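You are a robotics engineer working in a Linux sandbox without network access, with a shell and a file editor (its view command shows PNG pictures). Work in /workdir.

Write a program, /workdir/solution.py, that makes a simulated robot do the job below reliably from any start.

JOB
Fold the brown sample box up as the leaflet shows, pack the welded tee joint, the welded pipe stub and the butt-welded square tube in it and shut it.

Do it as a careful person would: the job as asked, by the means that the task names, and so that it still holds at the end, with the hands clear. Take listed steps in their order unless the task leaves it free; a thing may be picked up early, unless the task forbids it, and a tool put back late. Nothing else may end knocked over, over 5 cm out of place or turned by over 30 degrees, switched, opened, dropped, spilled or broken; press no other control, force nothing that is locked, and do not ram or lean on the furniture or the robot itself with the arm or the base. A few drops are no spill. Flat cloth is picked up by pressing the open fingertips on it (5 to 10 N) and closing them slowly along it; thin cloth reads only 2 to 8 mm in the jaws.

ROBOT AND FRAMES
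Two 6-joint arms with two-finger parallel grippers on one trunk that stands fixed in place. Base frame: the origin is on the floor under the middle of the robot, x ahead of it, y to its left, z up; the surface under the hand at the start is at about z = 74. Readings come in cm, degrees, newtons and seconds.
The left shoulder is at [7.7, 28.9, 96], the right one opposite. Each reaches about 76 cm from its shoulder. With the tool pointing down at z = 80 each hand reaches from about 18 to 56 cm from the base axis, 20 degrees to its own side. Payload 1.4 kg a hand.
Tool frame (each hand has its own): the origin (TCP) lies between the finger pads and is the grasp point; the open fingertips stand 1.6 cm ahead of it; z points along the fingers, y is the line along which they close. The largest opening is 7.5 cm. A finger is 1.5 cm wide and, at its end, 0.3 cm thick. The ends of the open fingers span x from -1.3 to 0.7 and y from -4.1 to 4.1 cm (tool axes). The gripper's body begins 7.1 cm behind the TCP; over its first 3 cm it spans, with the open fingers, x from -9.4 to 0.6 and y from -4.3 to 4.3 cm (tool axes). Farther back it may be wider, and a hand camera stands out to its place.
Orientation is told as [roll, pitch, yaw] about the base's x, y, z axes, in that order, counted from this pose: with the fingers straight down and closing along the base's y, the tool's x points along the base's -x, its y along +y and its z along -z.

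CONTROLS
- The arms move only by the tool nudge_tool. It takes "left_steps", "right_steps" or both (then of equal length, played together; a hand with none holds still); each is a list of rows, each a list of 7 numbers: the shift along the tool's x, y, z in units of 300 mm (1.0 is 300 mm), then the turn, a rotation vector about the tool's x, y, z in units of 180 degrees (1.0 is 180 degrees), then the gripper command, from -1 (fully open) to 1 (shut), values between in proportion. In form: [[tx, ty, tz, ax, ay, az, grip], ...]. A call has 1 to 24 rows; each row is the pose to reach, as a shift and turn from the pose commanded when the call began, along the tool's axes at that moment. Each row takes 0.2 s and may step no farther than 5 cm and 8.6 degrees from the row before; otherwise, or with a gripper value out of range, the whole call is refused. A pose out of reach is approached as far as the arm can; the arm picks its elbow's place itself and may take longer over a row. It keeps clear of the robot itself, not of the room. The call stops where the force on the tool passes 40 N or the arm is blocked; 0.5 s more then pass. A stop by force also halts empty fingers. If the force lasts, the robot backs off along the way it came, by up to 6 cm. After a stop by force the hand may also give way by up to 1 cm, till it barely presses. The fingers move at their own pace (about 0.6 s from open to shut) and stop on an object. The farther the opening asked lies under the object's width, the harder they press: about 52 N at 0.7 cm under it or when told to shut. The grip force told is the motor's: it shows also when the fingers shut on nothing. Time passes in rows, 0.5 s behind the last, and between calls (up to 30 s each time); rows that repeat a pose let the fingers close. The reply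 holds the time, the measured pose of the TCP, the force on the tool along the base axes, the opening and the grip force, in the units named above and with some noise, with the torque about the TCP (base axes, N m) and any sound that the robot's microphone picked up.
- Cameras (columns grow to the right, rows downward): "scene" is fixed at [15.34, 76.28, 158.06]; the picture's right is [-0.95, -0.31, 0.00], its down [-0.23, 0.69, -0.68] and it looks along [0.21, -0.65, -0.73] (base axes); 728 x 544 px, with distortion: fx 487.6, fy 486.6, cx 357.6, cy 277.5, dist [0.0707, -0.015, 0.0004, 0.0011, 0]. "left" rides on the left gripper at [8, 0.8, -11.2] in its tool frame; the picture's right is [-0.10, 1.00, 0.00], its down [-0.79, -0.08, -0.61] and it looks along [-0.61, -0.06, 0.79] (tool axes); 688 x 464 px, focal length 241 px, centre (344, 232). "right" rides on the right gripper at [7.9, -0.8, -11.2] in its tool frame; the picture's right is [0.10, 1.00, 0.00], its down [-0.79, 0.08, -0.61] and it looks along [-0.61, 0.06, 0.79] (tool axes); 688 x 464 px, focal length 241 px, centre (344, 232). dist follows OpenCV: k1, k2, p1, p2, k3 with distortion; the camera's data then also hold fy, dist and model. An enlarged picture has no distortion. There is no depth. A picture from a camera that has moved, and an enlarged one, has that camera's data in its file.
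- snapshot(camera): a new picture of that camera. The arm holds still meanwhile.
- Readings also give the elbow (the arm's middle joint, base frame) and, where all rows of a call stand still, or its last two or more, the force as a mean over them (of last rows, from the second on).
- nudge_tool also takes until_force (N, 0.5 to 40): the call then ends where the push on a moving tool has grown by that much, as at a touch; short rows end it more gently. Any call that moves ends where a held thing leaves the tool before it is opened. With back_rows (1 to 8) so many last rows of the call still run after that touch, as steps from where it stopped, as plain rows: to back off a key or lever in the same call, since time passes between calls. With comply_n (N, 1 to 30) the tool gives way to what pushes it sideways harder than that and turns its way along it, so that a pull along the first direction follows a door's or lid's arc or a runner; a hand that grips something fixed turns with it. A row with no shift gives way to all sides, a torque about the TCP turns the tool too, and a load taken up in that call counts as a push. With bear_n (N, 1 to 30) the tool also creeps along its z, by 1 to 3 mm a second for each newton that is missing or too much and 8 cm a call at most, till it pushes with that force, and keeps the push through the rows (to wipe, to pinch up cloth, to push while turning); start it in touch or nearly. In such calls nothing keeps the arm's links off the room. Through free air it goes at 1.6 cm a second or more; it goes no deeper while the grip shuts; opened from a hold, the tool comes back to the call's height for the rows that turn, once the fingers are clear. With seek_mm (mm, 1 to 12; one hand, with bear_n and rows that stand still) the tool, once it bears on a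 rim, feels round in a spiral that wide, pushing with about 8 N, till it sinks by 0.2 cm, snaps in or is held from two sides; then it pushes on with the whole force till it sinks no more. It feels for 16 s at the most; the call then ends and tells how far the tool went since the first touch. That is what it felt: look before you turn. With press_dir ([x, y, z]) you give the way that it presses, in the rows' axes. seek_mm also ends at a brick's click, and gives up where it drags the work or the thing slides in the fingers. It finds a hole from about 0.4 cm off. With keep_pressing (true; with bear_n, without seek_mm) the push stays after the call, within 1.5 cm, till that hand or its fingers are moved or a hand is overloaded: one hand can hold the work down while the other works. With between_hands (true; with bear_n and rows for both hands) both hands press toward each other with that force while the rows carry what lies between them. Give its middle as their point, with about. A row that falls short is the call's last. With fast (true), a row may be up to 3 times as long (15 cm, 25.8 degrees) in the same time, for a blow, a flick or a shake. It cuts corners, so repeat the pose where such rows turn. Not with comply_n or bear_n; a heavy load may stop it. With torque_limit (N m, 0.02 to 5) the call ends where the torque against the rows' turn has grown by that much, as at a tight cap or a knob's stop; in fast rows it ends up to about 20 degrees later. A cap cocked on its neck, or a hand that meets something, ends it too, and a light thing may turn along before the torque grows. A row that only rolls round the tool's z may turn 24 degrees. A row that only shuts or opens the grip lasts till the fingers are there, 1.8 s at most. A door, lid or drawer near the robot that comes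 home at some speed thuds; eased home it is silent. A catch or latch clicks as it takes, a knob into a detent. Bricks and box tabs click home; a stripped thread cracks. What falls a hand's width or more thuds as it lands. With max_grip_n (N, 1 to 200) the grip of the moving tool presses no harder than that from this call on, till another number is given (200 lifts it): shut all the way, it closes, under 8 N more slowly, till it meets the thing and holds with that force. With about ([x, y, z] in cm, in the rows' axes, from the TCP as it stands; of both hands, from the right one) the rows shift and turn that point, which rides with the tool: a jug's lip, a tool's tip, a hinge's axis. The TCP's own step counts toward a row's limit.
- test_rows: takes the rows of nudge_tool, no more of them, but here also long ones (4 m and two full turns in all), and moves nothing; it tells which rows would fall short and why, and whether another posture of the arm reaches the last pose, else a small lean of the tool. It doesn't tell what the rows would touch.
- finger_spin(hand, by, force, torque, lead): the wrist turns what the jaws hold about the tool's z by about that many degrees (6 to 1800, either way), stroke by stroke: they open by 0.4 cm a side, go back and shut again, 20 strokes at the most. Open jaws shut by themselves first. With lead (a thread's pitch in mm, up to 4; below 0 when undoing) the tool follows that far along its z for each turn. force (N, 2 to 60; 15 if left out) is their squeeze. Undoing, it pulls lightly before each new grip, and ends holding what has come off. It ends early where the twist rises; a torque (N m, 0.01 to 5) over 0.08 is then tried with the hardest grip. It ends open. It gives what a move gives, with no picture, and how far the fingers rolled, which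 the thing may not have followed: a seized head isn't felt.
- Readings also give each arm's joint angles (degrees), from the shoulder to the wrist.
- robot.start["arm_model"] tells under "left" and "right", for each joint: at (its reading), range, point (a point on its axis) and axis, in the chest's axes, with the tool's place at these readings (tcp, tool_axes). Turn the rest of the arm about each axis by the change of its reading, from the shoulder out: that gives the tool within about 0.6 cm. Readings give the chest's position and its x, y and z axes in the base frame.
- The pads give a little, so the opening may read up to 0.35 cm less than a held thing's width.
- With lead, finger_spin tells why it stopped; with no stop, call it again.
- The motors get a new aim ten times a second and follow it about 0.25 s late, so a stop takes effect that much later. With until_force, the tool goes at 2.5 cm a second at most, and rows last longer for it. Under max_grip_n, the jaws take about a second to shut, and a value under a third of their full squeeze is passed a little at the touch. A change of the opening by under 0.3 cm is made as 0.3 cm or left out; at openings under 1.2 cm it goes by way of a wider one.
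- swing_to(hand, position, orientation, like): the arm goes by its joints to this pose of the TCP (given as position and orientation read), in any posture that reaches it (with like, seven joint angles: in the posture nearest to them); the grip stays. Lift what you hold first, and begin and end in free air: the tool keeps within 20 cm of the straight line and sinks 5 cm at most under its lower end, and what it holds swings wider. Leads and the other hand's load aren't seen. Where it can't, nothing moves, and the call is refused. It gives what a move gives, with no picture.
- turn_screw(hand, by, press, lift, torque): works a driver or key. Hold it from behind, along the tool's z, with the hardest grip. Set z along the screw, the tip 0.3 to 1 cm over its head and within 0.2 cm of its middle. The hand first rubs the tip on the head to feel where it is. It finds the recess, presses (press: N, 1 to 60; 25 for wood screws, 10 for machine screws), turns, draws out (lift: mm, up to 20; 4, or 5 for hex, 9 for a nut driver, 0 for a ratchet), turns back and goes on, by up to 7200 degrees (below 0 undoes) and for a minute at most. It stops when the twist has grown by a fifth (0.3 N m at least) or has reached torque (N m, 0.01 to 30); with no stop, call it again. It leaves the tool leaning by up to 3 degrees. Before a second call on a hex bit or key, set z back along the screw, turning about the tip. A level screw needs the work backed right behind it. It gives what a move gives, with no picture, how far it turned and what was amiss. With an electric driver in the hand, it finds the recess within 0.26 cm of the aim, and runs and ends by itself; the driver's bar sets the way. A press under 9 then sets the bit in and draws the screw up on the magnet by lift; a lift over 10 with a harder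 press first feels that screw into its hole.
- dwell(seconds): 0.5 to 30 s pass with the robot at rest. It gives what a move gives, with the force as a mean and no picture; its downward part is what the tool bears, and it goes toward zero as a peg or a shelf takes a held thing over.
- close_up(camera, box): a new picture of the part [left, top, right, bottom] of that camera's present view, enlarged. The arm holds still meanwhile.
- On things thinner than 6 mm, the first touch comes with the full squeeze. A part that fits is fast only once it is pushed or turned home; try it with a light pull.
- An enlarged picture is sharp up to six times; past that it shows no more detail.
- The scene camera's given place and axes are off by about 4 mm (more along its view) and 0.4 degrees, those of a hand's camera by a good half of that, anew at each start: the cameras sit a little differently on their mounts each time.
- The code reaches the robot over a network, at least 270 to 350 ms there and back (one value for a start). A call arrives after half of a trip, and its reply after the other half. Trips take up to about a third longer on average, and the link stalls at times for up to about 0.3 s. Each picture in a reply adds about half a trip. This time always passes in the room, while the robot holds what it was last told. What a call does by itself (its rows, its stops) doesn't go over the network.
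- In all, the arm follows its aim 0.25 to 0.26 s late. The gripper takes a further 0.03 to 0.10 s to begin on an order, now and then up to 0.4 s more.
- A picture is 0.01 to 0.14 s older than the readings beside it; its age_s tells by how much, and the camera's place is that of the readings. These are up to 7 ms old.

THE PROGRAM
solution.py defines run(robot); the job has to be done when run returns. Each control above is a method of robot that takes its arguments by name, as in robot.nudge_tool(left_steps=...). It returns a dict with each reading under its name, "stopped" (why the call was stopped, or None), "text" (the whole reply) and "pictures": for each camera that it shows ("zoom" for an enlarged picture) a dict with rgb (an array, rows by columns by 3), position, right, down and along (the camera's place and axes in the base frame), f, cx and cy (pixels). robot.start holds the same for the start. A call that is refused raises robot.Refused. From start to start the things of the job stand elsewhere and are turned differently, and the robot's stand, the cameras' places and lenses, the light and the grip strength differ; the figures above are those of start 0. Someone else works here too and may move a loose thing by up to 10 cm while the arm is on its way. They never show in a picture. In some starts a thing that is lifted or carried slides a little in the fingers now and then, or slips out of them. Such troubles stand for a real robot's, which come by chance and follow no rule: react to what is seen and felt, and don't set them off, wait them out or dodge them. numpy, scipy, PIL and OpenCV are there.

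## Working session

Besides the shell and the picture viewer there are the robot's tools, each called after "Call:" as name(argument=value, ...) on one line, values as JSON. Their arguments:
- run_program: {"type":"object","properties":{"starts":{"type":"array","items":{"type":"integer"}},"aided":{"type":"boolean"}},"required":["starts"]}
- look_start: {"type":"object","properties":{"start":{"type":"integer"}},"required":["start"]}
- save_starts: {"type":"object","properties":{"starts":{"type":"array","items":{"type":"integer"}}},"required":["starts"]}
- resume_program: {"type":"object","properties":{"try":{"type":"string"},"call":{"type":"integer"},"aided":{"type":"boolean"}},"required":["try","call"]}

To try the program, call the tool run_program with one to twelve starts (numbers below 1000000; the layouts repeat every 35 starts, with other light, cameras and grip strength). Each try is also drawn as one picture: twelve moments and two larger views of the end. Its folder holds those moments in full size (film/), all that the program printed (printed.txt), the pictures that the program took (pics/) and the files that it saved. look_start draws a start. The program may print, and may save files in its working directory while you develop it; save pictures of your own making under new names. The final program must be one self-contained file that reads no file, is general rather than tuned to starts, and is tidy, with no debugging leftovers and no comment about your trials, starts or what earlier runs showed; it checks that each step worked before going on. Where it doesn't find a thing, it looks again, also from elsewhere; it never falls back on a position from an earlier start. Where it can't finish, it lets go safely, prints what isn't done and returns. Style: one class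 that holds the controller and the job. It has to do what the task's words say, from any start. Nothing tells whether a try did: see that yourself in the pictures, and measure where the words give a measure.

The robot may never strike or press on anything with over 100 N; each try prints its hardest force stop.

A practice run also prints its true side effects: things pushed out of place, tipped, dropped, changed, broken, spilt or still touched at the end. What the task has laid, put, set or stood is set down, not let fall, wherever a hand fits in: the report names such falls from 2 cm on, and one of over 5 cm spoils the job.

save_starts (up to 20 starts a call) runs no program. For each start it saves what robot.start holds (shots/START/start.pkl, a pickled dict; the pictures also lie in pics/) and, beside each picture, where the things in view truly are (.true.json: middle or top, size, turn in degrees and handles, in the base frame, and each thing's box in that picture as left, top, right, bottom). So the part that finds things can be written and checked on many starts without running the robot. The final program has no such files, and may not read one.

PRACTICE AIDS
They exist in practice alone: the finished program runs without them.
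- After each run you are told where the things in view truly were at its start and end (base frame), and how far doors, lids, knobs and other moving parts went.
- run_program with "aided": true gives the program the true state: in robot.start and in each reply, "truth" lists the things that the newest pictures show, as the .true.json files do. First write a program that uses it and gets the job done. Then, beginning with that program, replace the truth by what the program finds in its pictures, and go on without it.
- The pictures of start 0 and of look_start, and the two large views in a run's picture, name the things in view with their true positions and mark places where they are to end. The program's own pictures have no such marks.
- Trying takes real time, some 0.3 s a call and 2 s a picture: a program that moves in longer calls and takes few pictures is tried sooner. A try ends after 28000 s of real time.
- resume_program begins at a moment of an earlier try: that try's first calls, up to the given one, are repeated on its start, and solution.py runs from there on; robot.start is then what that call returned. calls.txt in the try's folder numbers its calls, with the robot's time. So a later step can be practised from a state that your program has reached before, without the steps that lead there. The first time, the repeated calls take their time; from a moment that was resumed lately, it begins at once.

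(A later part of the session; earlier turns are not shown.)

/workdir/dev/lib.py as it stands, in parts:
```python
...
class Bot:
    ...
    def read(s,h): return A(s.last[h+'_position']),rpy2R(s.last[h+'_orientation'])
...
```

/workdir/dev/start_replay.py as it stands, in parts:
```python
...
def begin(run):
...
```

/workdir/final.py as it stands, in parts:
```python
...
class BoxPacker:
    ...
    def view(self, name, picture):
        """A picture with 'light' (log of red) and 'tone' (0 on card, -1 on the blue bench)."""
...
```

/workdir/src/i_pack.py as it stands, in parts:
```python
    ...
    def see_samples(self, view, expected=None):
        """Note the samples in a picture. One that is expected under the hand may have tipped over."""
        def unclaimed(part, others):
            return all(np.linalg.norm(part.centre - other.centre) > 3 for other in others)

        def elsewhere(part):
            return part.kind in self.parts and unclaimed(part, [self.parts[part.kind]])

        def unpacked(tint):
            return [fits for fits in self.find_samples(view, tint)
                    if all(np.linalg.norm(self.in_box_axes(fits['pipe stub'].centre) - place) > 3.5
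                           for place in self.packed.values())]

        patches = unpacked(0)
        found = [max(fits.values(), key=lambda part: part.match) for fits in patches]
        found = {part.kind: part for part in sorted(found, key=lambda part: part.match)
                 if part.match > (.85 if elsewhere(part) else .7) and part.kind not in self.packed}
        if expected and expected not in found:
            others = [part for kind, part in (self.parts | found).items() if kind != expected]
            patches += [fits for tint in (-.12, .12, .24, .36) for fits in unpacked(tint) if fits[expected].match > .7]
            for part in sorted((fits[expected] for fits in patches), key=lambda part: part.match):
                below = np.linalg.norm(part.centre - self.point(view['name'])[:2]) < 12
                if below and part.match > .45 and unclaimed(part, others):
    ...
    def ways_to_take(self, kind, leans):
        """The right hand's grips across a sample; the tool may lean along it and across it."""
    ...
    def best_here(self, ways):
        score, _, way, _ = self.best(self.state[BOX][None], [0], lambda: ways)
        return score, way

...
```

View /tmp/a.png

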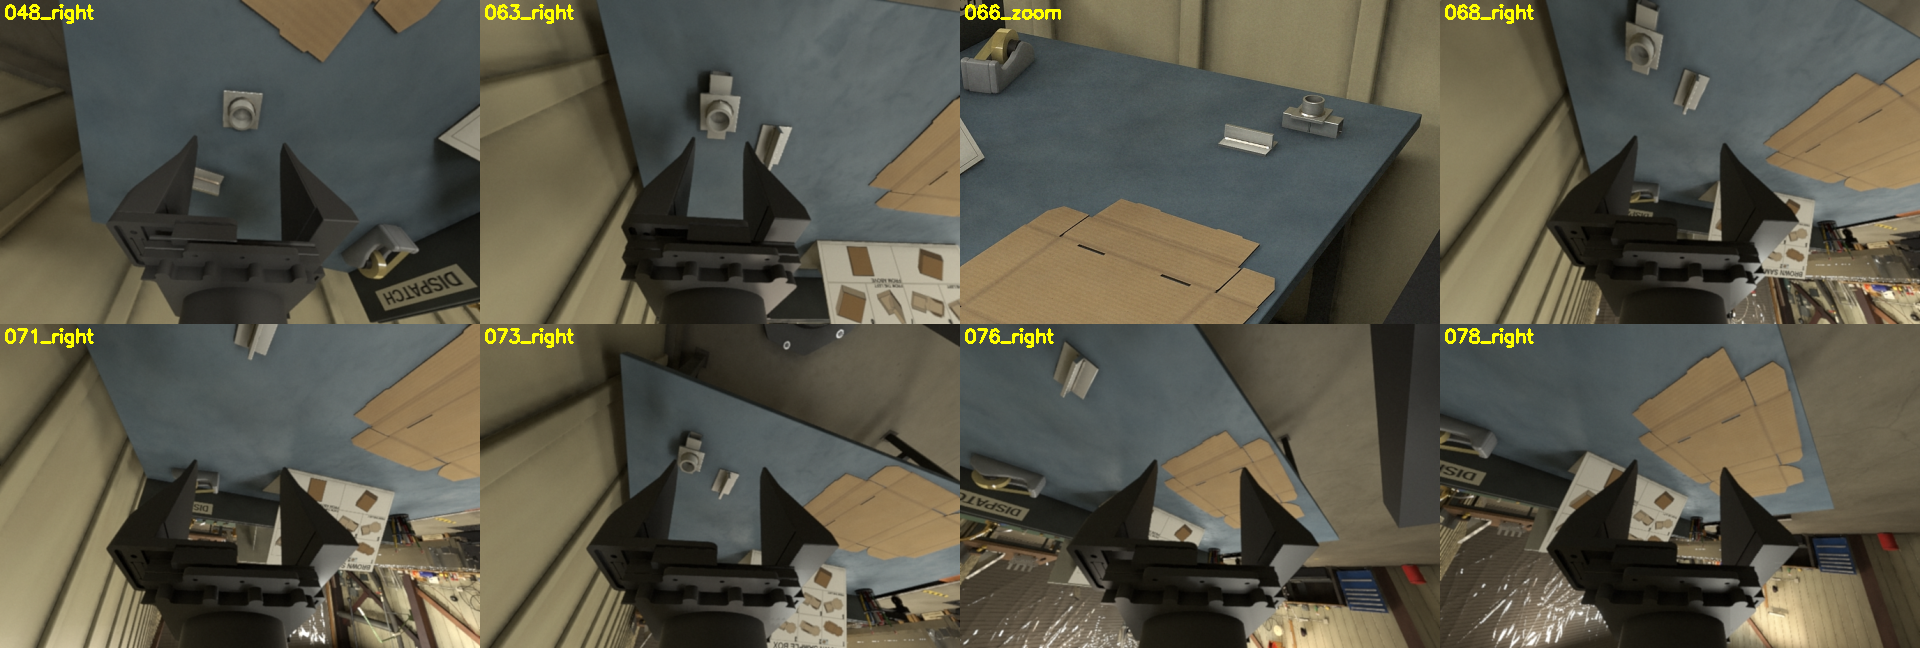

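```bash
cd /workdir; python3 - <<'EOF'
def sub(p,old,new):
    s=open(p).read(); assert old in s,(p,old); open(p,'w').write(s.replace(old,new))
sub('src/i_pack.py',"""        def unpacked(tint):
""","""        def likelihood(part):
            return part.match - .3 * (elsewhere(part) and not unclaimed(part, self.parts.values()))

        def unpacked(tint):
""")
sub('src/i_pack.py',"found = [max(fits.values(), key=lambda part: part.match) for fits in patches]","found = [max(fits.values(), key=likelihood) for fits in patches]")
EOF
python3 dev/strip.py; cat > /tmp/t.py <<'EOF'
import sys; sys.path.insert(0,'/workdir/dev')
from start_replay import *
run='110_start125'; b=begin(run)
for n,k,pop in ((9,None,0),(27,'square tube',1),(45,'tee joint',1),(48,'pipe stub',1)):
    if pop: b.parts.pop(k)
    b.see_samples(view(b,run,n),k); print(n,{k:p.centre.round(1).tolist() for k,p in b.parts.items()})
print(b.best_here(b.ways_to_take('pipe stub',[(0,0),(12,15)]))[0])
EOF
python3 /tmp/t.py; rm -rf src_old20; cp -r src src_old20; cp final.py solution.py; python3 -c "import solution"
```

```text
lines 2040 over 120: []
found True
box [46.42 24.46 -4.83] edge 29 -40.0
9 {'pipe stub': [48.5, -4.3], 'square tube': [38.6, 0.0], 'tee joint': [39.2, -11.7]}
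27 {'pipe stub': [48.5, -4.3], 'tee joint': [38.9, -12.1], 'square tube': [40.8, -27.2]}
45 {'square tube': [40.8, -27.2], 'pipe stub': [48.3, -4.7], 'tee joint': [46.8, -18.1]}
48 {'square tube': [40.8, -27.2], 'tee joint': [46.8, -18.1], 'pipe stub': [48.3, -4.5]}
9.0
```

Call:
run_program(starts=[131,138,139,159])

```text
start 131: the program ran to its end; ended at 1674 s after 668 calls; force stops 12, the hardest at 40 N; side effects: none; picture: runs/112_start131/film.png
truly, at the start (base frame, cm): brown sample box middle [35.0, 22.6, 74.1], turned -4.0 degrees; welded tee joint middle [26.3, -4.1, 75.3], turned 26.0 degrees; brown sample box inside top [35.0, 22.8, 74.3], turned -4.0 degrees; welded pipe stub middle [44.6, -12.2, 75.3], turned -165.0 degrees; butt-welded square tube middle [64.7, -12.4, 75.2], turned 131.0 degrees; brown sample box front wall middle [34.2, 11.3, 74.1], turned to -0.0 degrees (shut 90.0, open 0.0); brown sample box left front ear middle [21.4, 12.3, 74.1], turned to -0.0 degrees (shut 90.0, open 0.0); brown sample box wall top middle [34.0, 8.3, 74.1], turned to -0.0 degrees (shut 90.0, open 0.0); brown sample box left side middle [22.2, 23.5, 74.1], turned to 0.0 degrees (shut 90.0, open 0.0); brown sample box inner wall middle [33.8, 5.4, 74.1], turned to -0.0 degrees (shut 90.0, open 0.0); brown sample box right front ear middle [46.9, 10.5, 74.1], turned to -0.0 degrees (shut 90.0, open 0.0); brown sample box back wall middle [35.7, 33.9, 74.1], turned to -0.0 degrees (shut 90.0, open 0.0); brown sample box right side middle [47.7, 21.7, 74.1], turned to 0.0 degrees (shut 90.0, open 0.0); brown sample box left back ear middle [23.0, 34.7, 74.1], turned to 0.0 degrees (shut 90.0, open 0.0); brown sample box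 right back ear middle [48.5, 33.0, 74.1], turned to 0.0 degrees (shut 90.0, open 0.0); brown sample box lid middle [36.5, 44.7, 74.1], turned to 0.0 degrees (shut 90.0, open 0.0)
truly, at the end (base frame, cm): brown sample box middle [32.4, 9.5, 74.1], turned -22.0 degrees; brown sample box inside top [32.4, 9.6, 74.3], turned -22.0 degrees; brown sample box wall top middle [29.3, 1.7, 79.5], turned to 86.4 degrees (shut 90.0, open 0.0); brown sample box front wall middle [29.2, 1.4, 76.8], turned to 89.5 degrees (shut 90.0, open 0.0); brown sample box inner wall middle [29.4, 2.0, 76.9], turned to 92.8 degrees (shut 90.0, open 0.0); brown sample box lid flap middle [29.6, 2.4, 77.1], turned to 87.3 degrees (shut 90.0, open 0.0)
truly, parts that move: brown sample box front wall turns from 90 (shut) to 0 (open) degrees: -0 at the start, -0.1 to 90.5 on the way, 89.5 at the end; brown sample box left front ear turns from 90 (shut) to 0 (open) degrees: -0 at the start, -7.5 to 151.8 on the way, 89.6 at the end; brown sample box wall top turns from 90 (shut) to 0 (open) degrees: -0 at the start, -0 to 97.3 on the way, 86.4 at the end; brown sample box left side turns from 90 (shut) to 0 (open) degrees: 0 at the start, 0 to 138 on the way, 89.7 at the end; brown sample box inner wall turns from 90 (shut) to 0 (open) degrees: -0 at the start, -0.4 to 105.6 on the way, 92.8 at the end; brown sample box right front ear turns from 90 (shut) to 0 (open) degrees: -0 at the start, -12.4 to 144.9 on the way, 89.6 at the end; brown sample box back wall turns from 90 (shut) to 0 (open) degrees: -0 at the start, -1.3 to 90.5 on the way, 90.5 at the end; brown sample box right side turns from 90 (shut) to 0 (open) degrees: 0 at the start, 0 to 142 on the way, 89.7 at the end
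move the samples aside: the square tube is out of reach
move the samples aside: the square tube is out of reach
move the samples aside: the square tube is out of reach
move the samples aside: the square tube is out of reach
move the samples aside: the square tube is out of reach
move the samples aside: the square tube is out of reach
move the samples aside: the square tube is out of reach
move the samples aside: the square tube is out of reach
fold the sides up: the left side was missed
pack the samples: the right arm was stopped on its way
pack the samples: the square tube was missed

start 138: the program ran to its end; ended at 1651 s after 645 calls; force stops 0; side effects: none; picture: runs/112_start138/film.png
truly, at the start (base frame, cm): brown sample box middle [42.9, 15.8, 74.1], turned -27.0 degrees; welded tee joint middle [47.8, -15.5, 75.3], turned -82.0 degrees; brown sample box inside top [43.0, 16.0, 74.3], turned -27.0 degrees; welded pipe stub middle [65.5, -8.9, 75.3], turned -48.0 degrees; butt-welded square tube middle [62.5, -23.0, 75.2], turned 25.0 degrees; brown sample box inner wall middle [35.1, 0.4, 74.1], turned to -0.0 degrees (shut 90.0, open 0.0); brown sample box left front ear middle [26.4, 11.6, 74.1], turned to -0.0 degrees (shut 90.0, open 0.0); brown sample box left side middle [31.5, 21.6, 74.1], turned to 0.0 degrees (shut 90.0, open 0.0); brown sample box wall top middle [36.4, 3.1, 74.1], turned to -0.0 degrees (shut 90.0, open 0.0); brown sample box front wall middle [37.7, 5.7, 74.1], turned to -0.0 degrees (shut 90.0, open 0.0); brown sample box right front ear middle [49.2, 0.0, 74.1], turned to -0.0 degrees (shut 90.0, open 0.0); brown sample box left back ear middle [36.6, 31.7, 74.1], turned to 0.0 degrees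 (shut 90.0, open 0.0); brown sample box back wall middle [48.0, 25.9, 74.1], turned to -0.0 degrees (shut 90.0, open 0.0); brown sample box right side middle [54.3, 10.0, 74.1], turned to 0.0 degrees (shut 90.0, open 0.0); brown sample box right back ear middle [59.4, 20.0, 74.1], turned to 0.0 degrees (shut 90.0, open 0.0); brown sample box left lid wing middle [42.6, 41.2, 74.1], turned to 0.0 degrees (shut 90.0, open 0.0)
truly, at the end (base frame, cm): brown sample box inside top [35.0, 8.9, 74.3], turned -22.0 degrees; brown sample box wall top middle [31.8, 1.0, 79.4], turned to 93.5 degrees (shut 90.0, open 0.0); brown sample box front wall middle [31.7, 0.7, 76.8], turned to 89.5 degrees (shut 90.0, open 0.0); brown sample box inner wall middle [32.0, 1.4, 76.8], turned to 85.7 degrees (shut 90.0, open 0.0); brown sample box lid flap middle [32.1, 1.8, 77.1], turned to 86.9 degrees (shut 90.0, open 0.0)
truly, parts that move: brown sample box inner wall turns from 90 (shut) to 0 (open) degrees: -0 at the start, -1.1 to 111.5 on the way, 85.7 at the end; brown sample box left front ear turns from 90 (shut) to 0 (open) degrees: -0 at the start, -7.5 to 151 on the way, 89.6 at the end; brown sample box left side turns from 90 (shut) to 0 (open) degrees: 0 at the start, 0 to 138 on the way, 89.6 at the end; brown sample box wall top turns from 90 (shut) to 0 (open) degrees: -0 at the start, -0 to 97.2 on the way, 93.5 at the end; brown sample box front wall turns from 90 (shut) to 0 (open) degrees: -0 at the start, -0.1 to 90.7 on the way, 89.5 at the end; brown sample box right front ear turns from 90 (shut) to 0 (open) degrees: -0 at the start, -18.6 to 151.2 on the way, 89.6 at the end; brown sample box left back ear turns from 90 (shut) to 0 (open) degrees: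 0 at the start, -7.5 to 156.3 on the way, 90.9 at the end; brown sample box back wall turns from 90 (shut) to 0 (open) degrees: -0 at the start, -0.4 to 90.5 on the way, 87.8 at the end
move the samples aside: the pipe stub slipped from the fingers
fold up the lid wings: the right lid wing was missed

start 139: the program ran to its end; ended at 1675 s after 628 calls; force stops 1, the hardest at 40 N; side effects: none; picture: runs/112_start139/film.png
truly, at the start (base frame, cm): brown sample box middle [37.8, 10.7, 74.1], turned 25.0 degrees; welded tee joint middle [43.9, -27.7, 75.3], turned 82.0 degrees; brown sample box inside top [37.7, 10.8, 74.3], turned 25.0 degrees; welded pipe stub middle [28.6, -17.5, 75.3], turned -83.0 degrees; butt-welded square tube middle [49.9, -19.0, 75.2], turned 168.0 degrees; brown sample box left side middle [26.2, 5.3, 74.1], turned to 0.0 degrees (shut 90.0, open 0.0); brown sample box left front ear middle [30.9, -4.9, 74.1], turned to -0.0 degrees (shut 90.0, open 0.0); brown sample box left back ear middle [21.4, 15.5, 74.1], turned to 0.0 degrees (shut 90.0, open 0.0); brown sample box front wall middle [42.6, 0.4, 74.1], turned to -0.0 degrees (shut 90.0, open 0.0); brown sample box back wall middle [33.0, 20.9, 74.1], turned to -0.0 degrees (shut 90.0, open 0.0); brown sample box inner wall middle [45.1, -5.0, 74.1], turned to -0.0 degrees (shut 90.0, open 0.0); brown sample box wall top middle [43.8, -2.3, 74.1], turned to -0.0 degrees (shut 90.0, open 0.0); brown sample box left lid wing middle [17.7, 26.1, 74.1], turned to 0.0 degrees (shut 90.0, open 0.0); brown sample box right side middle [49.4, 16.1, 74.1], turned to 0.0 degrees (shut 90.0, open 0.0); brown sample box lid middle [28.5, 30.7, 74.1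], turned to -0.0 degrees (shut 90.0, open 0.0); brown sample box right front ear middle [54.2, 5.9, 74.1], turned to -0.0 degrees (shut 90.0, open 0.0)
truly, at the end (base frame, cm): brown sample box middle [36.6, 5.3, 74.1], turned -7.0 degrees; welded tee joint middle [31.0, 6.3, 75.6], turned -97.0 degrees; brown sample box inside top [36.6, 5.4, 74.3], turned -7.0 degrees; welded pipe stub middle [37.1, 5.4, 75.6], turned 55.0 degrees; butt-welded square tube middle [42.5, 5.0, 75.5], turned -97.0 degrees; brown sample box wall top middle [35.6, -3.0, 79.4], turned to 93.1 degrees (shut 90.0, open 0.0); brown sample box front wall middle [35.6, -3.4, 76.8], turned to 89.5 degrees (shut 90.0, open 0.0); brown sample box inner wall middle [35.7, -2.7, 76.8], turned to 86.2 degrees (shut 90.0, open 0.0); brown sample box right front ear middle [42.8, -3.9, 76.8], turned to 89.6 degrees (shut 90.0, open 0.0)
truly, parts that move: brown sample box left side turns from 90 (shut) to 0 (open) degrees: 0 at the start, 0 to 140.5 on the way, 89.7 at the end; brown sample box left front ear turns from 90 (shut) to 0 (open) degrees: -0 at the start, -9.3 to 151.4 on the way, 89.6 at the end; brown sample box left back ear turns from 90 (shut) to 0 (open) degrees: 0 at the start, -9.5 to 155.9 on the way, 92.1 at the end; brown sample box front wall turns from 90 (shut) to 0 (open) degrees: -0 at the start, -0.2 to 91.1 on the way, 89.5 at the end; brown sample box back wall turns from 90 (shut) to 0 (open) degrees: -0 at the start, -0.8 to 0.6 on the way, -0 at the end; brown sample box inner wall turns from 90 (shut) to 0 (open) degrees: -0 at the start, -1.2 to 111 on the way, 86.2 at the end; brown sample box wall top turns from 90 (shut) to 0 (open) degrees: -0 at the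 start, -0.1 to 97.3 on the way, 93.1 at the end; brown sample box left lid wing turns from 90 (shut) to 0 (open) degrees: 0 at the start, 0 to 155.6 on the way, 92.9 at the end
raise the back wall: the right lid wing was missed
raise the back wall: the right lid wing was missed
raise the back wall: the right lid wing was missed
raise the back wall: the right lid wing was missed
raise the back wall: the right lid wing was missed
raise the back wall: the right lid wing was missed
raise the back wall: the right lid wing was missed
raise the back wall: the right lid wing was missed

start 159: the program ran to its end; ended at 1238 s after 471 calls; force stops 0; side effects: none; picture: runs/112_start159/film.png
truly, at the start (base frame, cm): brown sample box middle [41.9, 10.0, 74.1], turned -15.0 degrees; welded tee joint middle [45.1, -23.8, 75.3], turned 89.0 degrees; brown sample box inside top [41.9, 10.2, 74.3], turned -15.0 degrees; welded pipe stub middle [31.9, -15.8, 75.3], turned 160.0 degrees; butt-welded square tube middle [27.2, -26.2, 75.2], turned -94.0 degrees; brown sample box left front ear middle [26.6, 2.5, 74.1], turned to -0.0 degrees (shut 90.0, open 0.0); brown sample box left side middle [29.5, 13.4, 74.1], turned to 0.0 degrees (shut 90.0, open 0.0); brown sample box front wall middle [38.9, -0.9, 74.1], turned to -0.0 degrees (shut 90.0, open 0.0); brown sample box wall top middle [38.2, -3.8, 74.1], turned to -0.0 degrees (shut 90.0, open 0.0); brown sample box inner wall middle [37.4, -6.6, 74.1], turned to -0.0 degrees (shut 90.0, open 0.0); brown sample box left back ear middle [32.5, 24.2, 74.1], turned to 0.0 degrees (shut 90.0, open 0.0); brown sample box back wall middle [44.8, 21.0, 74.1], turned to -0.0 degrees (shut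 90.0, open 0.0); brown sample box right front ear middle [51.3, -4.2, 74.1], turned to -0.0 degrees (shut 90.0, open 0.0); brown sample box right side middle [54.3, 6.7, 74.1], turned to 0.0 degrees (shut 90.0, open 0.0); brown sample box left lid wing middle [36.4, 34.8, 74.1], turned to 0.0 degrees (shut 90.0, open 0.0); brown sample box right back ear middle [57.2, 17.6, 74.1], turned to 0.0 degrees (shut 90.0, open 0.0)
truly, at the end (base frame, cm): brown sample box middle [36.9, 10.7, 74.1], turned -11.0 degrees; brown sample box wall top middle [35.3, 2.5, 79.4], turned to 93.2 degrees (shut 90.0, open 0.0)
truly, parts that move: brown sample box left front ear turns from 90 (shut) to 0 (open) degrees: -0 at the start, -14.3 to 151.5 on the way, 89.6 at the end; brown sample box left side turns from 90 (shut) to 0 (open) degrees: 0 at the start, 0 to 142.9 on the way, 89.6 at the end; brown sample box front wall turns from 90 (shut) to 0 (open) degrees: -0 at the start, -0.1 to 90.7 on the way, 89.5 at the end; brown sample box wall top turns from 90 (shut) to 0 (open) degrees: -0 at the start, -0.1 to 97.3 on the way, 93.2 at the end; brown sample box inner wall turns from 90 (shut) to 0 (open) degrees: -0 at the start, -0.1 to 111.3 on the way, 86 at the end; brown sample box left back ear turns from 90 (shut) to 0 (open) degrees: 0 at the start, -14.5 to 155.9 on the way, 92.3 at the end; brown sample box back wall turns from 90 (shut) to 0 (open) degrees: -0 at the start, -0.8 to 90.5 on the way, 90.5 at the end; brown sample box right front ear turns from 90 (shut) to 0 (open) degrees: -0 at the start, -8.4 to 151.6 on the way, 89.6 at the end
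```

```bash
cd /workdir; for r in runs/110_* runs/112_*; do echo $r $(stat -c %y $r/printed.txt | cut -c12-19) $(wc -l < $r/calls.txt); done
python3 - <<'EOF'
import cv2,glob,numpy as np
def S(r): return sorted(glob.glob(f'runs/{r}/pics/*.png'),key=lambda p:int(p.split('/')[-1].split('_')[0]))
def T(f): x=cv2.resize(cv2.imread(f),(384,270),interpolation=cv2.INTER_AREA); cv2.putText(x,f.split('/')[1][-3:]+' '+f.split('/')[-1][:-4],(4,18),0,.6,(0,255,255),2); return x
P=S('112_start139'); a=[T(f) for f in P[-66:-26:4]+P[-65:-45:4]+P[-7:]]+[T([f for f in S(r) if 'zoom' in f][-1]) for r in('112_start131','112_start138','112_start159')]
cv2.imwrite('/tmp/a.png',np.vstack([np.hstack(a[i:i+5]) for i in range(0,25,5)]))
EOF
```

```text
runs/110_start124 05:51:12 555
runs/110_start125 05:54:42 853
runs/110_start127 05:23:26 615
runs/110_start130 05:37:50 564
runs/112_start131 06:34:20 668
runs/112_start138 06:23:42 645
runs/112_start139 06:35:29 628
runs/112_start159 06:03:46 471
```

View /tmp/a.png

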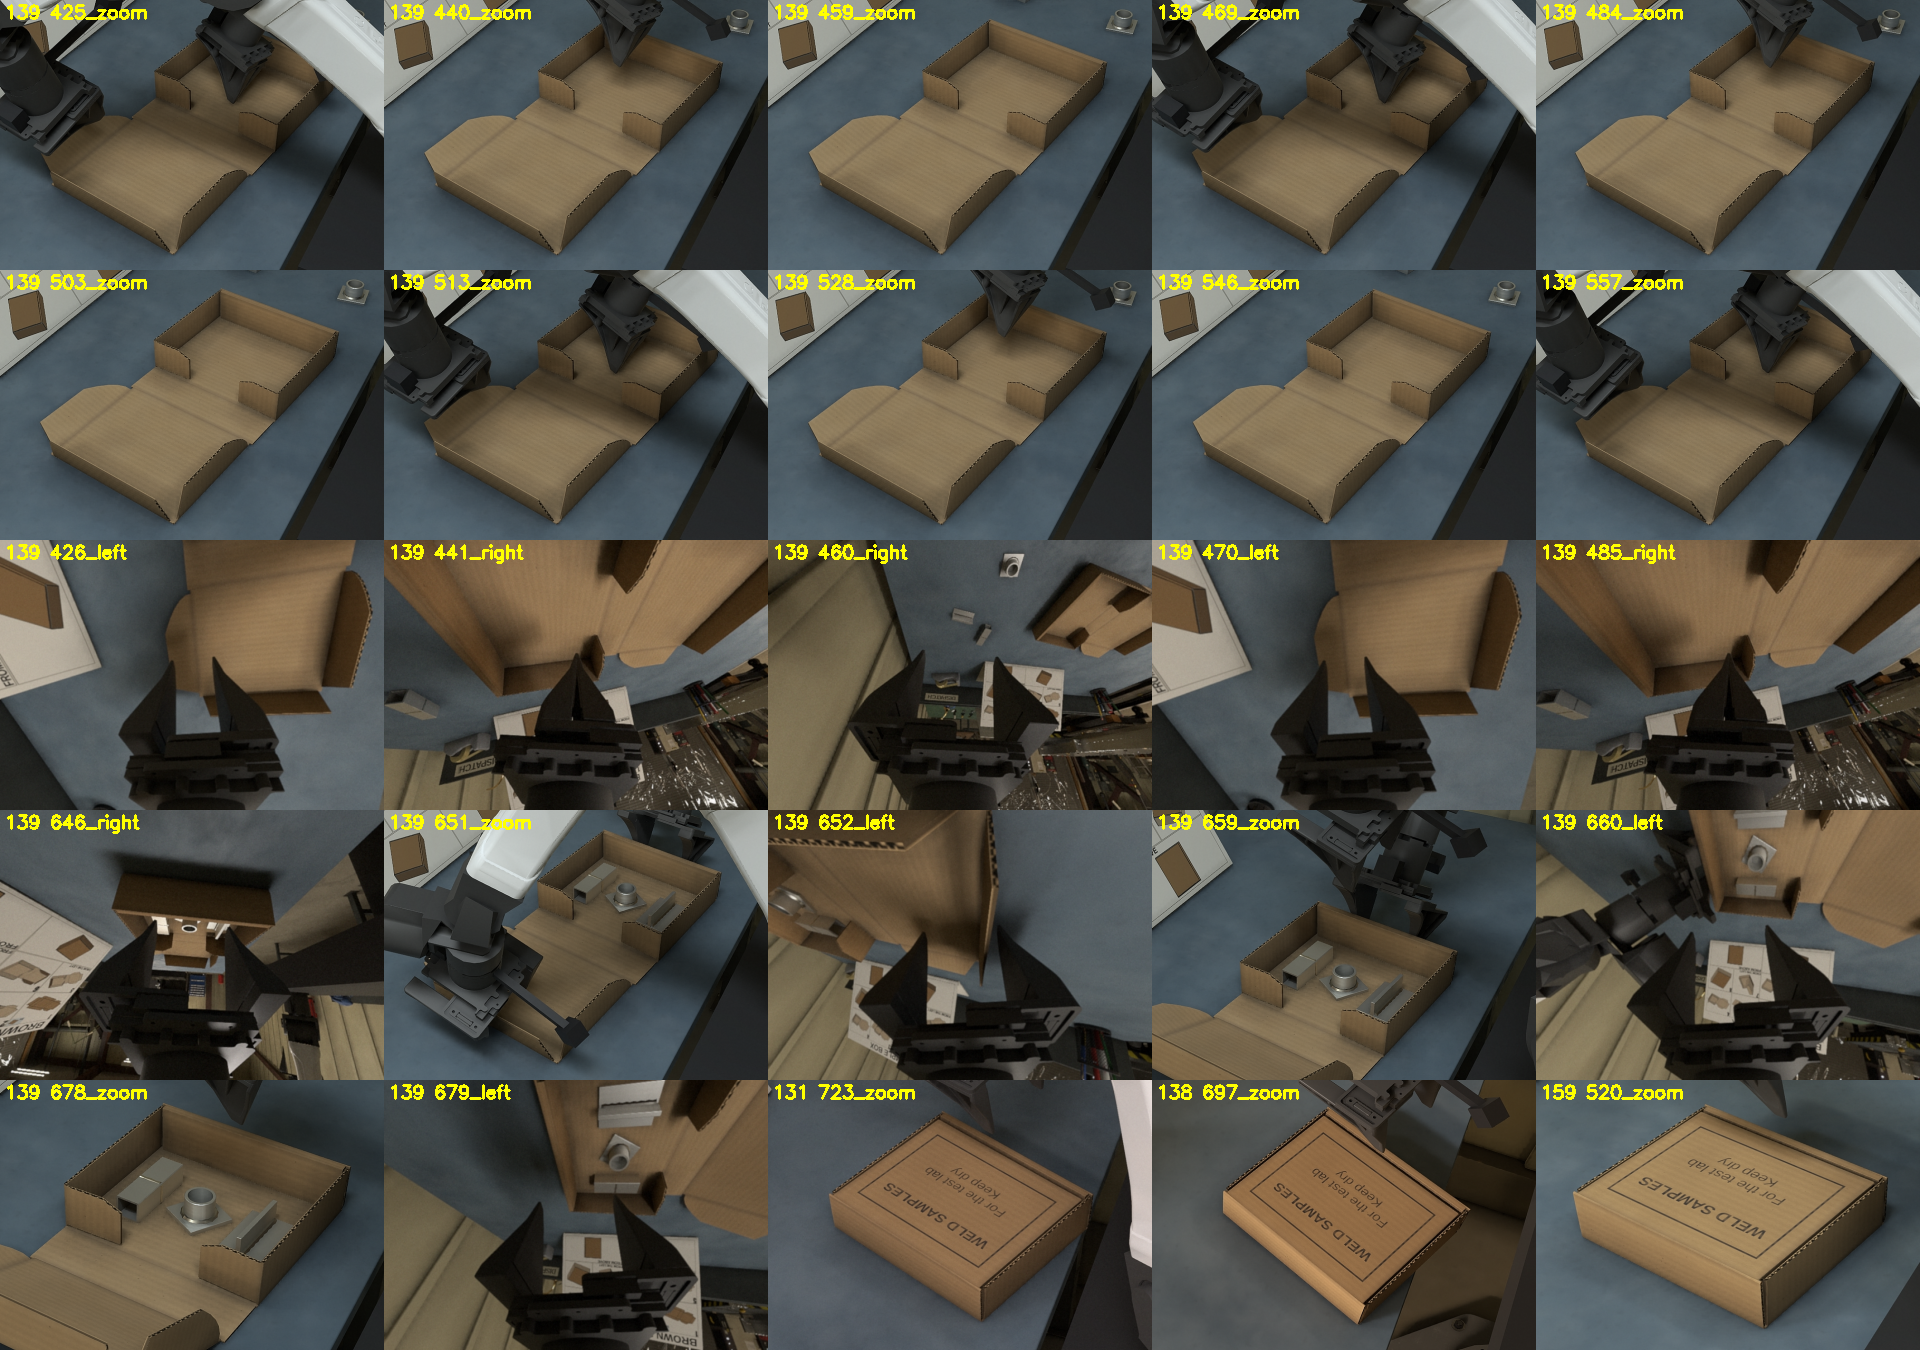

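```bash
cd /workdir; ls; cmp final.py solution.py && echo same; wc -l solution.py; python3 -m py_compile solution.py && echo ok; grep -n "    def \|^class \|^def " solution.py
```

```text
dev
final.py
pics
runs
shots
solution.py
src
src_old13
src_old14
src_old15
src_old16
src_old17
src_old18
src_old19
src_old20
src_old9
start0
summ.py
same
2040 solution.py
ok
36:def vec(*values):
40:def unit(v):
44:def cos(angle):
48:def sin(angle):
52:def tan(angle):
56:def atan2(y, x):
60:def wrap(angle, period=360):
64:def rot(axis, angle=1.):
69:def rotvec(R):
73:def tool_axes(z, x):
80:def steps(a, b, size):
85:def through(*corners, size=8):
92:def blank_panels():
94:    def both(half):
97:    def flip(outline, su, sv=1):
121:def prism(outline, height):
125:def slab(length, width, height):
169:class Trouble(Exception):
173:class BoxPacker:
176:    def __init__(self, robot):
205:    def joints_for(hand, p, R):
228:    def pose_for(hand, q):
243:    def reading(self, hand):
248:    def truly(self, hand, p, R, state=None):
254:    def tool(self, hand):
257:    def point(self, hand, at=TIP):
261:    def width(self, hand):
264:    def aim(self, hand, point, R, at=TIP, push=None):
278:    def in_range(self, hand, q):
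282:    def shifted(self, hand, shift):
287:    def ease(self, hand, points, R, parts):
302:    def beside(part, points):
307:    def clearance(self, points, parts=None, berth=0):
316:    def body(self, hand, p, R, width):
337:    def gap(a, b):
343:    def call(self, name, **arguments):
350:    def rows(self, hand, way, step, turn):
364:    def move(self, ways, step=3., turn=7., hold=0, **options):
393:    def set_jaws(self, hand, width, hold=3, **options):
396:    def parked(self, hand):
399:    def park(self, hand):
403:    def route(self, hand, goal, detour, floor):
409:        def rise(pose):
415:        def joints(pose, lift):
426:    def travel(self, hand, goal, width=None, floor=6):
447:    def astray(self, hand):
452:    def settle(self, hand, goal):
461:    def border(name):
468:    def within(self, panel, uv):
473:    def hangs_on(name, ancestor):
478:    def edge_samples(self):
495:    def frames(self, state=None):
508:    def on(self, name, u, v, w=0.):
513:    def corners(self, state=None):
517:    def rim(self):
521:    def angle(self, name):
524:    def expect(self, index, spread, value=None):
532:    def moved(self, by, creases=None):
538:    def crossings(self, frames, eye, points):
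551:    def camera_axes(picture):
554:    def camera(self, view, state=None):
574:    def twist(axis, through):
578:    def free_twists(self, axes, centre):
582:    def project(cam, points):
594:    def rays(cam, pixels):
601:    def ground(self, cam, pixels, z=TABLE):
606:    def sample(image, pixels):
610:    def clear_of_arms(self, cam):
626:    def view(self, name, picture):
643:    def snapshot(self, name):
646:    def close_up(self, points, margin=15):
656:    def placed(self, frames, edges, eye):
674:    def visible_edges(self, cam, frames, edges):
698:    def evidence(self, cam, pixels, normals, thick, on_card, offsets, sure):
700:        def line(image, shift):
712:    def slopes(self, cam, frames, edges, points, normals):
726:    def fit(self, view, state, covariance, samples):
734:        def model():
767:    def outline(self, cam, frames, shrink=1):
782:    def find_fingertips(self, view):
814:    def top_view(self, cam, image, z=TABLE):
824:    def silhouette(self, cam, yaw):
834:    def search(self, views, turn):
849:    def absorb(self, view, samples):
857:    def find_blank(self, views):
861:    def support(self, cams, state, samples):
871:    def scan(self, cams, spreads, samples):
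882:    def doubtful(self):
885:    def carried(self, names):
889:    def track(self, views):
910:    def look(self, hand):
919:    def find_again(self, hand_view):
941:    def approach(self, hand, goal, width=None, floor=6):
951:    def sample_mask(self, cam, kind, pose, window):
964:    def fit_sample(self, cam, steel, window, own):
970:        def overlap(kind, pose):
983:    def fit_pair(self, cam, steel, window, patch):
985:        def best(fits):
988:        def leftover(part):
1001:    def find_samples(self, view, tint=0.):
1036:    def map_bench(self, views):
1060:    def flap(self, name, offset, camera):
1068:        def way(angle):
1071:        def axes(angle, lean=0):
1074:        def pad(width):
1081:    def touch_down(self, hand, point, R, at, push, load_at=None):
1088:    def straddle(self, hand, flap, angle, inset, push):
1100:    def break_crease(self, hand, flap, angle, inset, roll, grip, push=22):
1117:    def grab(self, hand, flap, angle):
1125:        def edge(a):
1141:    def swing(self, hand, flap, lap, angles):
1146:    def press_over(self, hand, flap, angle, wait, roll=30, push=20):
1164:    def let_go(self, hand, width=3., back=5.):
1170:    def hold_down(self, hand, spot, R, push, width=0):
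1178:    def lift_off(self, hand, up=6):
1183:    def bent(self, angles):
1190:    def grip(name, uv, out, camera, lean=0):
1196:    def edge_grip(self, place, lap, lean=0):
1203:    def slope(self, place):
1209:    def holds_card(self, hand):
1212:    def gripped(self, grip, state=None):
1218:    def pinch(self, hand, grip, angles, width=4.):
1220:        def ends():
1232:    def carry(self, hand, grip, states, push=1.5):
1239:    def displaced(self, places, points, axes=None):
1246:    def footing(self, places):
1252:    def free_places(self):
1260:        def room(places):
1267:    def cost(self, option):
1271:    def rate(self, option, places):
1277:    def bodies(self, option, place):
1279:        def body(point, axes):
1286:    def best(self, places, costs, role, helper=None):
1310:    def choose(self, role, helper=None):
1329:    def ways_to_hold(self, hand, v, leans):
1339:    def ways_to_slide(self):
1351:    def slide_box(self, goal):
1380:    def ways_to_lift(self, name, tops):
1391:    def loosen(self, hand, place, slope, inset, roll):
1404:    def fold_flap(self, names, upright, tops, wait):
1428:    def fold_ear(self, names, top, wait):
1430:        def ways():
1440:        def twist(start, end, push):
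1455:    def front_hand(self):
1458:    def curl(self):
1461:    def front_edge(self, flap, wall, curl):
1465:    def lift_path(self, place, wall0, curl0):
1476:    def roll_path(self, place, rows):
1482:    def commands(self, hand, path):
1486:    def poses(path):
1489:    def choose_for_front(self):
1491:        def ways():
1501:    def fold_front(self):
1513:    def raise_front(self, hand, place):
1533:    def creep(self, hand, path, out=0 * Z):
1549:    def roll_front(self, hand, place):
1563:    def drag_inner_wall(self, hand, flap):
1565:        def squeeze(widths, height, grip, push):
1577:    def press_wall_top(self, hand, top, R):
1586:    def latch_front(self, hand, place, aid):
1614:    def lid_opening(self):
1617:    def lift_lid(self):
1619:        def states(wing, walls):
1622:        def ways():
1643:    def raise_back(self):
1660:    def ways_astride_lid(self, helped, alone):
1667:    def lid_path(self, place, corners):
1681:    def push_corners(self):
1690:    def pinch_corners(self):
1695:    def follow_lid(self, hand, place, corners):
1699:    def push_lid(self, hand, place):
1706:    def ways_to_block(self):
1715:    def tuck_flap(self):
1717:        def ways():
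1741:    def shut_lid(self):
1758:    def in_box_axes(self, centre):
1761:    def see_samples(self, view, expected=None):
1763:        def unclaimed(part, others):
1766:        def elsewhere(part):
1769:        def likelihood(part):
1772:        def unpacked(tint):
1795:    def loose_samples(self):
1797:        def missing():
1813:    def ways_to_take(self, kind, leans):
1829:    def leaning(heading, along):
1832:    def best_here(self, ways):
1836:    def pick_up(self, kind, leans):
1867:    def put_down(self, hand, kind, p, R):
1877:    def samples_in_the_way(self):
1880:    def move_aside(self, kinds):
1882:        def ways():
1899:    def pack(self, kinds):
1903:        def room(spot):
1906:        def ways():
1913:        def handy(kind):
1933:    def get_bearings(self):
1946:    def withdraw(self):
1965:    def achieve(self, task, left_to_do, action, creases=(), needed=True):
1994:    def short_of(self, least):
1998:    def fold(self, task, least, action, needed=True):
2002:    def pair(name, value):
2005:    def steps_of_job(self):
2026:    def run(self):
2039:def run(robot):
```

```bash
cd /workdir; sed -n 849,950p solution.py; echo ......; sed -n 1178,1240p solution.py; echo ......; sed -n 1380,1455p solution.py
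```

```text
    def absorb(self, view, samples):
        """Fit the model to a picture, and keep the result if the picture bears it out."""
        state, covariance, matches, tries = self.fit(view, self.state, self.covariance, samples)
        good = matches >= max(6, .5 * tries)
        if good:
            self.state, self.covariance = state, covariance
        return matches * good

    def find_blank(self, views):
        self.search(views, 180)
        return sum(self.absorb(view, self.edges) > 40 for view in views) >= 2

    def support(self, cams, state, samples):
        """How well the pictures show these edges where the state puts them."""
        frames, total = self.frames(state), 0.
        for cam in cams:
            _, pixels, normals, thick, on_card = self.visible_edges(cam, frames, samples)
            if len(pixels):
                score = self.evidence(cam, pixels, normals, thick, on_card, np.arange(-2, 2.1, .5)[None], True)
                total += (np.minimum(score.max(1) / .2, 1) - np.where(on_card, .25, .4)).sum()
        return total

    def scan(self, cams, spreads, samples):
        """Try some creases at all the angles that they may have. Returns the best, and how well they show."""
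        expected, spread = vec(*map(self.angle, spreads)), vec(*spreads.values())
        least = -45 if all('ear' in name for name in spreads) else -6
        grid = np.stack(np.meshgrid(*[np.arange(max(least, a - 3 * s), min(150, a + 3 * s), 1 + len(spreads))
                                      for a, s in zip(expected, spread)]), -1)
        scores = np.apply_along_axis(
            lambda angles: self.support(cams, self.bent(dict(zip(spreads, angles))), samples), -1, grid)
        scores = gaussian_filter(scores, .7) - 1.5 * (((grid - expected) / spread) ** 2).sum(-1)
        return grid[np.unravel_index(scores.argmax(), scores.shape)], scores.max()

    def doubtful(self):
        return [name for name, i in CREASE.items() if self.covariance[i, i] > 3.5 ** 2]

    def carried(self, names):
        """Which of the edge samples these creases move."""
        return self.carried_by[self.edges[:, 0].astype(int)][:, np.isin(NAMES[1:], names)].any(1)

    def track(self, views):
        """Bring the model up to date: first the box's place, then each crease that has moved."""
        spread = {name: np.sqrt(self.covariance[i, i]) for name, i in CREASE.items()}
        doubtful = self.doubtful()
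        renewed = self.carried(doubtful)
        matches = [self.absorb(view, self.edges[~renewed]) for view in views]
        cams = [self.camera(view) for view in views]
        for name in CREASE:
            group = {other: spread[other] for other in doubtful if name in (other, PANELS[other][0])}
            group = group if name in group and len(group) < 3 else {name: spread[name]} if name in group else {}
            doubtful = [other for other in doubtful if other not in group]
            own = self.carried([name]) & ~self.carried(doubtful)
            suspect = (self.angle(name) > 10 and .05 < spread[name] <= 3.5 and sum(matches) > 50
                       and self.support(cams, self.state, self.edges[own]) < 0)
            if group or suspect:
                angles, shown = self.scan(cams, group or {name: 12}, self.edges[own])
                if group or shown > 5:
                    self.expect([CREASE[other] for other in group or [name]], 3, angles)
                    renewed |= own
        return [count + self.absorb(view, self.edges[renewed]) for count, view in zip(matches, views)]

    def look(self, hand):
        """See where the box and its flaps are, and where the hand is beside them."""
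        self.covariance[ARM[hand][:9], ARM[hand][:9]] += np.square([.05] * 3 + [.2] * 3 + [.08] * 3)
        views = [self.close_up(self.corners()), self.snapshot(hand)]
        before = self.state.copy(), self.covariance.copy()
        if sum(self.track(views)) < 50:
            self.state, self.covariance = before
            self.find_again(views[1])

    def find_again(self, hand_view):
        """The box has been shifted: try it at places round about, and keep the one that fits best."""
        if self.angle('back wall') > 10 and 'back wall' not in self.doubtful():
            self.expect(CREASE['back wall'], 6)
        scene, start = self.snapshot('scene'), (self.state, self.covariance)
        settled = self.edges[~self.carried(self.doubtful())]
        self.state, self.covariance = (part.copy() for part in start)
        self.search([scene, hand_view], 45)
        ring = [(7 * cos(angle), 7 * sin(angle), 0) for angle in range(0, 360, 60)]
        trials = []
        for place in (self.state[BOX], *(start[0][BOX] + [(0, 0, 0), *ring])):
            self.state, self.covariance = (part.copy() for part in start)
            for spread in (3, 1):
                self.expect(BOX, [spread, spread, 3 * spread], place)
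                state, _, matches, _ = self.fit(scene, self.state, self.covariance, settled[::2])
                place = state[BOX]
            trials.append((matches, *place))
        self.expect(BOX, [.6, .6, 2], max(trials)[1:])
        if sum(self.track([self.close_up(self.corners()), hand_view])) < 50:
            self.state, self.covariance = start
            raise Trouble('the box is not seen')

    def approach(self, hand, goal, width=None, floor=6):
        """Travel to a command near the box and look again before touching it."""
        self.travel(hand, goal, width, floor)
        before = self.state[BOX]
        self.look(hand)
        if np.linalg.norm((self.state[BOX] - before) * [1, 1, .3]) > 3:
            raise Trouble('the box is not where it was')

    # ------------------------------------------------------------------ the bench and the samples

......
    def lift_off(self, hand, up=6):
        self.move({hand: [self.shifted(hand, rise * Z) for rise in (0, up)]}, step=2)

    # ------------------------------------------------------------------ pinching and turning

    def bent(self, angles):
        """The state with some creases at other angles."""
        state = self.state.copy()
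        state[[CREASE[name] for name in angles]] = list(angles.values())
        return state

    @staticmethod
    def grip(name, uv, out, camera, lean=0):
        """A pinch on a panel at uv, from direction `out`, given in the blank's own axes."""
        out = vec(*out, 0)
        back = camera * np.cross(out, Z)
        return NAMES.index(name), vec(*uv, 0), tool_axes(-out * cos(lean) - back * sin(lean), back)

    def edge_grip(self, place, lap, lean=0):
        """The pinch on a flap's edge, `lap` deep."""
        name, offset, camera = place
        _, crease, out, _ = PANELS[name]
        spot = vec(*crease) + (FLAPS[name][0] - lap) * vec(*out) + offset * camera * vec(out[1], -out[0])
        return self.grip(name, spot, out, camera, lean)

    def slope(self, place):
        """How steeply a flap's edge stands over its crease."""
        flap = self.flap(*place)
        rise = self.gripped(self.edge_grip(place, 0))[0] - flap.hinge
        return atan2(rise[2], np.sign(rise @ flap.out) * np.linalg.norm(rise[:2]))

    def holds_card(self, hand):
        return .12 < self.width(hand) < .9

    def gripped(self, grip, state=None):
        """Place of the fingertips and tool axes for a pinch."""
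        panel, spot, axes = grip
        turns, shifts = self.frames(state)
        return turns[panel] @ spot + shifts[panel], turns[panel] @ axes

    def pinch(self, hand, grip, angles, width=4.):
        """Come down over a standing panel and shut the fingers, bringing creases to `angles`."""
        def ends():
            return self.gripped(grip)[0], *self.gripped(grip, self.bent(angles))

        here, there, R = ends()
        self.approach(hand, self.aim(hand, here - 5.5 * R[:, 2], R, PAD), width)
        here, there, R = ends()
        self.move({hand: [self.aim(hand, here - back * R[:, 2], R, PAD) for back in (3.5, 0)]}, step=1.5, hold=1)
        self.move({hand: [(*self.aim(hand, here + (there - here) * t, R, PAD), width * (1 - t))
                          for t in steps(0, 1, .2)]}, hold=3)
        if not self.holds_card(hand):
            raise Trouble(f'the {NAMES[grip[0]]} was missed')

    def carry(self, hand, grip, states, push=1.5):
        """Take the box through these states by a pinched panel, bearing down on the bench."""
        self.move({hand: [self.aim(hand, *self.gripped(grip, state), PAD, -push * Z)
                          for state in states]}, turn=6, hold=1)

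    # ------------------------------------------------------------------ choosing how and where

    def displaced(self, places, points, axes=None):
        """Points (and tool axes) that ride with the box, if it stood at each of `places`."""
......
    def ways_to_lift(self, name, tops):
        """Hands and places for lifting a flap by its edge and turning it to one of `tops`."""
        for hand, offset, camera, top in product(HANDS, FLAPS[name][1], (-1, 1), tops):
            flap = self.flap(name, offset, camera)
            poses = [(flap.hinge + out * flap.out + up * Z, flap.axes(angle)) for out, up, angle in
                     ((2.5, 0, 86), (2.5, 8, 90), (2, 2, 124), (-2, 0, 86), (-2, 8, 90))]
            poses.append((flap.hinge + (flap.length - 1.5) * flap.way(top), flap.axes(top)))
            yield SimpleNamespace(hand=hand, name=name, place=(name, offset, camera), top=top, poses=poses,
                                  cost=abs(offset) / 10 + (max(tops) - top) / 12,
                                  key=(hand, name, offset, camera))

    def loosen(self, hand, place, slope, inset, roll):
        """Work at a crease until its flap's edge stands at `slope`."""
        name, flap = place[0], self.flap(*place)
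        self.approach(hand, self.aim(hand, flap.hinge + 2 * flap.out + 7 * Z, flap.axes(90)), OPEN)
        for grip in (12.5, 12.5, 14.5, 16.5):
            if self.slope(place) >= slope:
                return
            self.break_crease(hand, self.flap(*place), self.slope(place), inset, roll, grip)
            self.moved(.6, {name: (self.angle(name) + slope, 2 + slope / 2)})
            self.look(hand)
        if self.slope(place) < .7 * slope:
            raise Trouble(f'the {name} does not lift')

    def fold_flap(self, names, upright, tops, wait):
        """Fold the handiest of these flaps so far over, and for so long, that it springs back to upright."""
        way = self.choose(lambda: (way for name in names for way in self.ways_to_lift(name, tops)))
        hand, name, place, lap = way.hand, way.name, way.place, 1.7
        if self.angle(name) > 48:
            self.pinch(hand, self.edge_grip(place, lap), {name: 87})
        else:
            self.loosen(hand, place, 11.5, 1.2, 34)
            lap = self.grab(hand, self.flap(*place), self.slope(place))
            if not self.holds_card(hand):
                raise Trouble(f'the {name} was missed')
        top = way.top if lap < 3 else min(way.top, 125)
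        self.swing(hand, self.flap(*place), lap, steps(87, top, 8))
        self.call('dwell', seconds=wait if top > 130 or name == 'lid flap' else .5)
        self.swing(hand, self.flap(*place), lap, steps(top, 85, 8))
        self.let_go(hand, 6, 5)
        self.moved(1, {name: (.6 * top - 5, 25)})
        self.look(hand)
        for _ in range(2 if top < 130 else 0):
            if 48 < self.angle(name) < upright:
                self.press_over(hand, self.flap(*place), self.angle(name), wait)
                self.moved(.7, {name: (upright, 15)})
                self.look(hand)

    def fold_ear(self, names, top, wait):
        """Pinch the handiest of these ears from above, and twist it in."""
        def ways():
            for name, hand, camera, stand in product(names, HANDS, (-1, 1), (80, 87)):
                side, crease, _, _ = PANELS[name]
                su, sv = np.sign(crease)
                grip = self.grip(name, (su * 13.6, sv * 12.3), (su, 0), camera)
                poses = [self.gripped(grip, self.bent({side: stand, name: a}))
                         for a in (self.angle(name), 80, 120, top)]
                yield SimpleNamespace(hand=hand, name=name, grip=grip, angles={side: stand}, cost=(87 - stand) / 10,
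                                      poses=poses + [(p + 6 * Z, R) for p, R in poses[:3:2]])

        def twist(start, end, push):
            self.carry(hand, way.grip, [self.bent({**way.angles, name: a}) for a in steps(start, end, 10)], push)

        way = self.choose(ways)
        hand, name = way.hand, way.name
        self.pinch(hand, way.grip, way.angles)
        twist(self.angle(name), top, 5)
        self.call('dwell', seconds=wait)
        twist(top, 95, 3)
        self.let_go(hand, 2.5, 4)
        self.moved(.6, {name: (85, 25), PANELS[name][0]: (self.angle(PANELS[name][0]), 3)})
        self.look(hand)

    # ------------------------------------------------------------------ the rolled front

    def front_hand(self):
```

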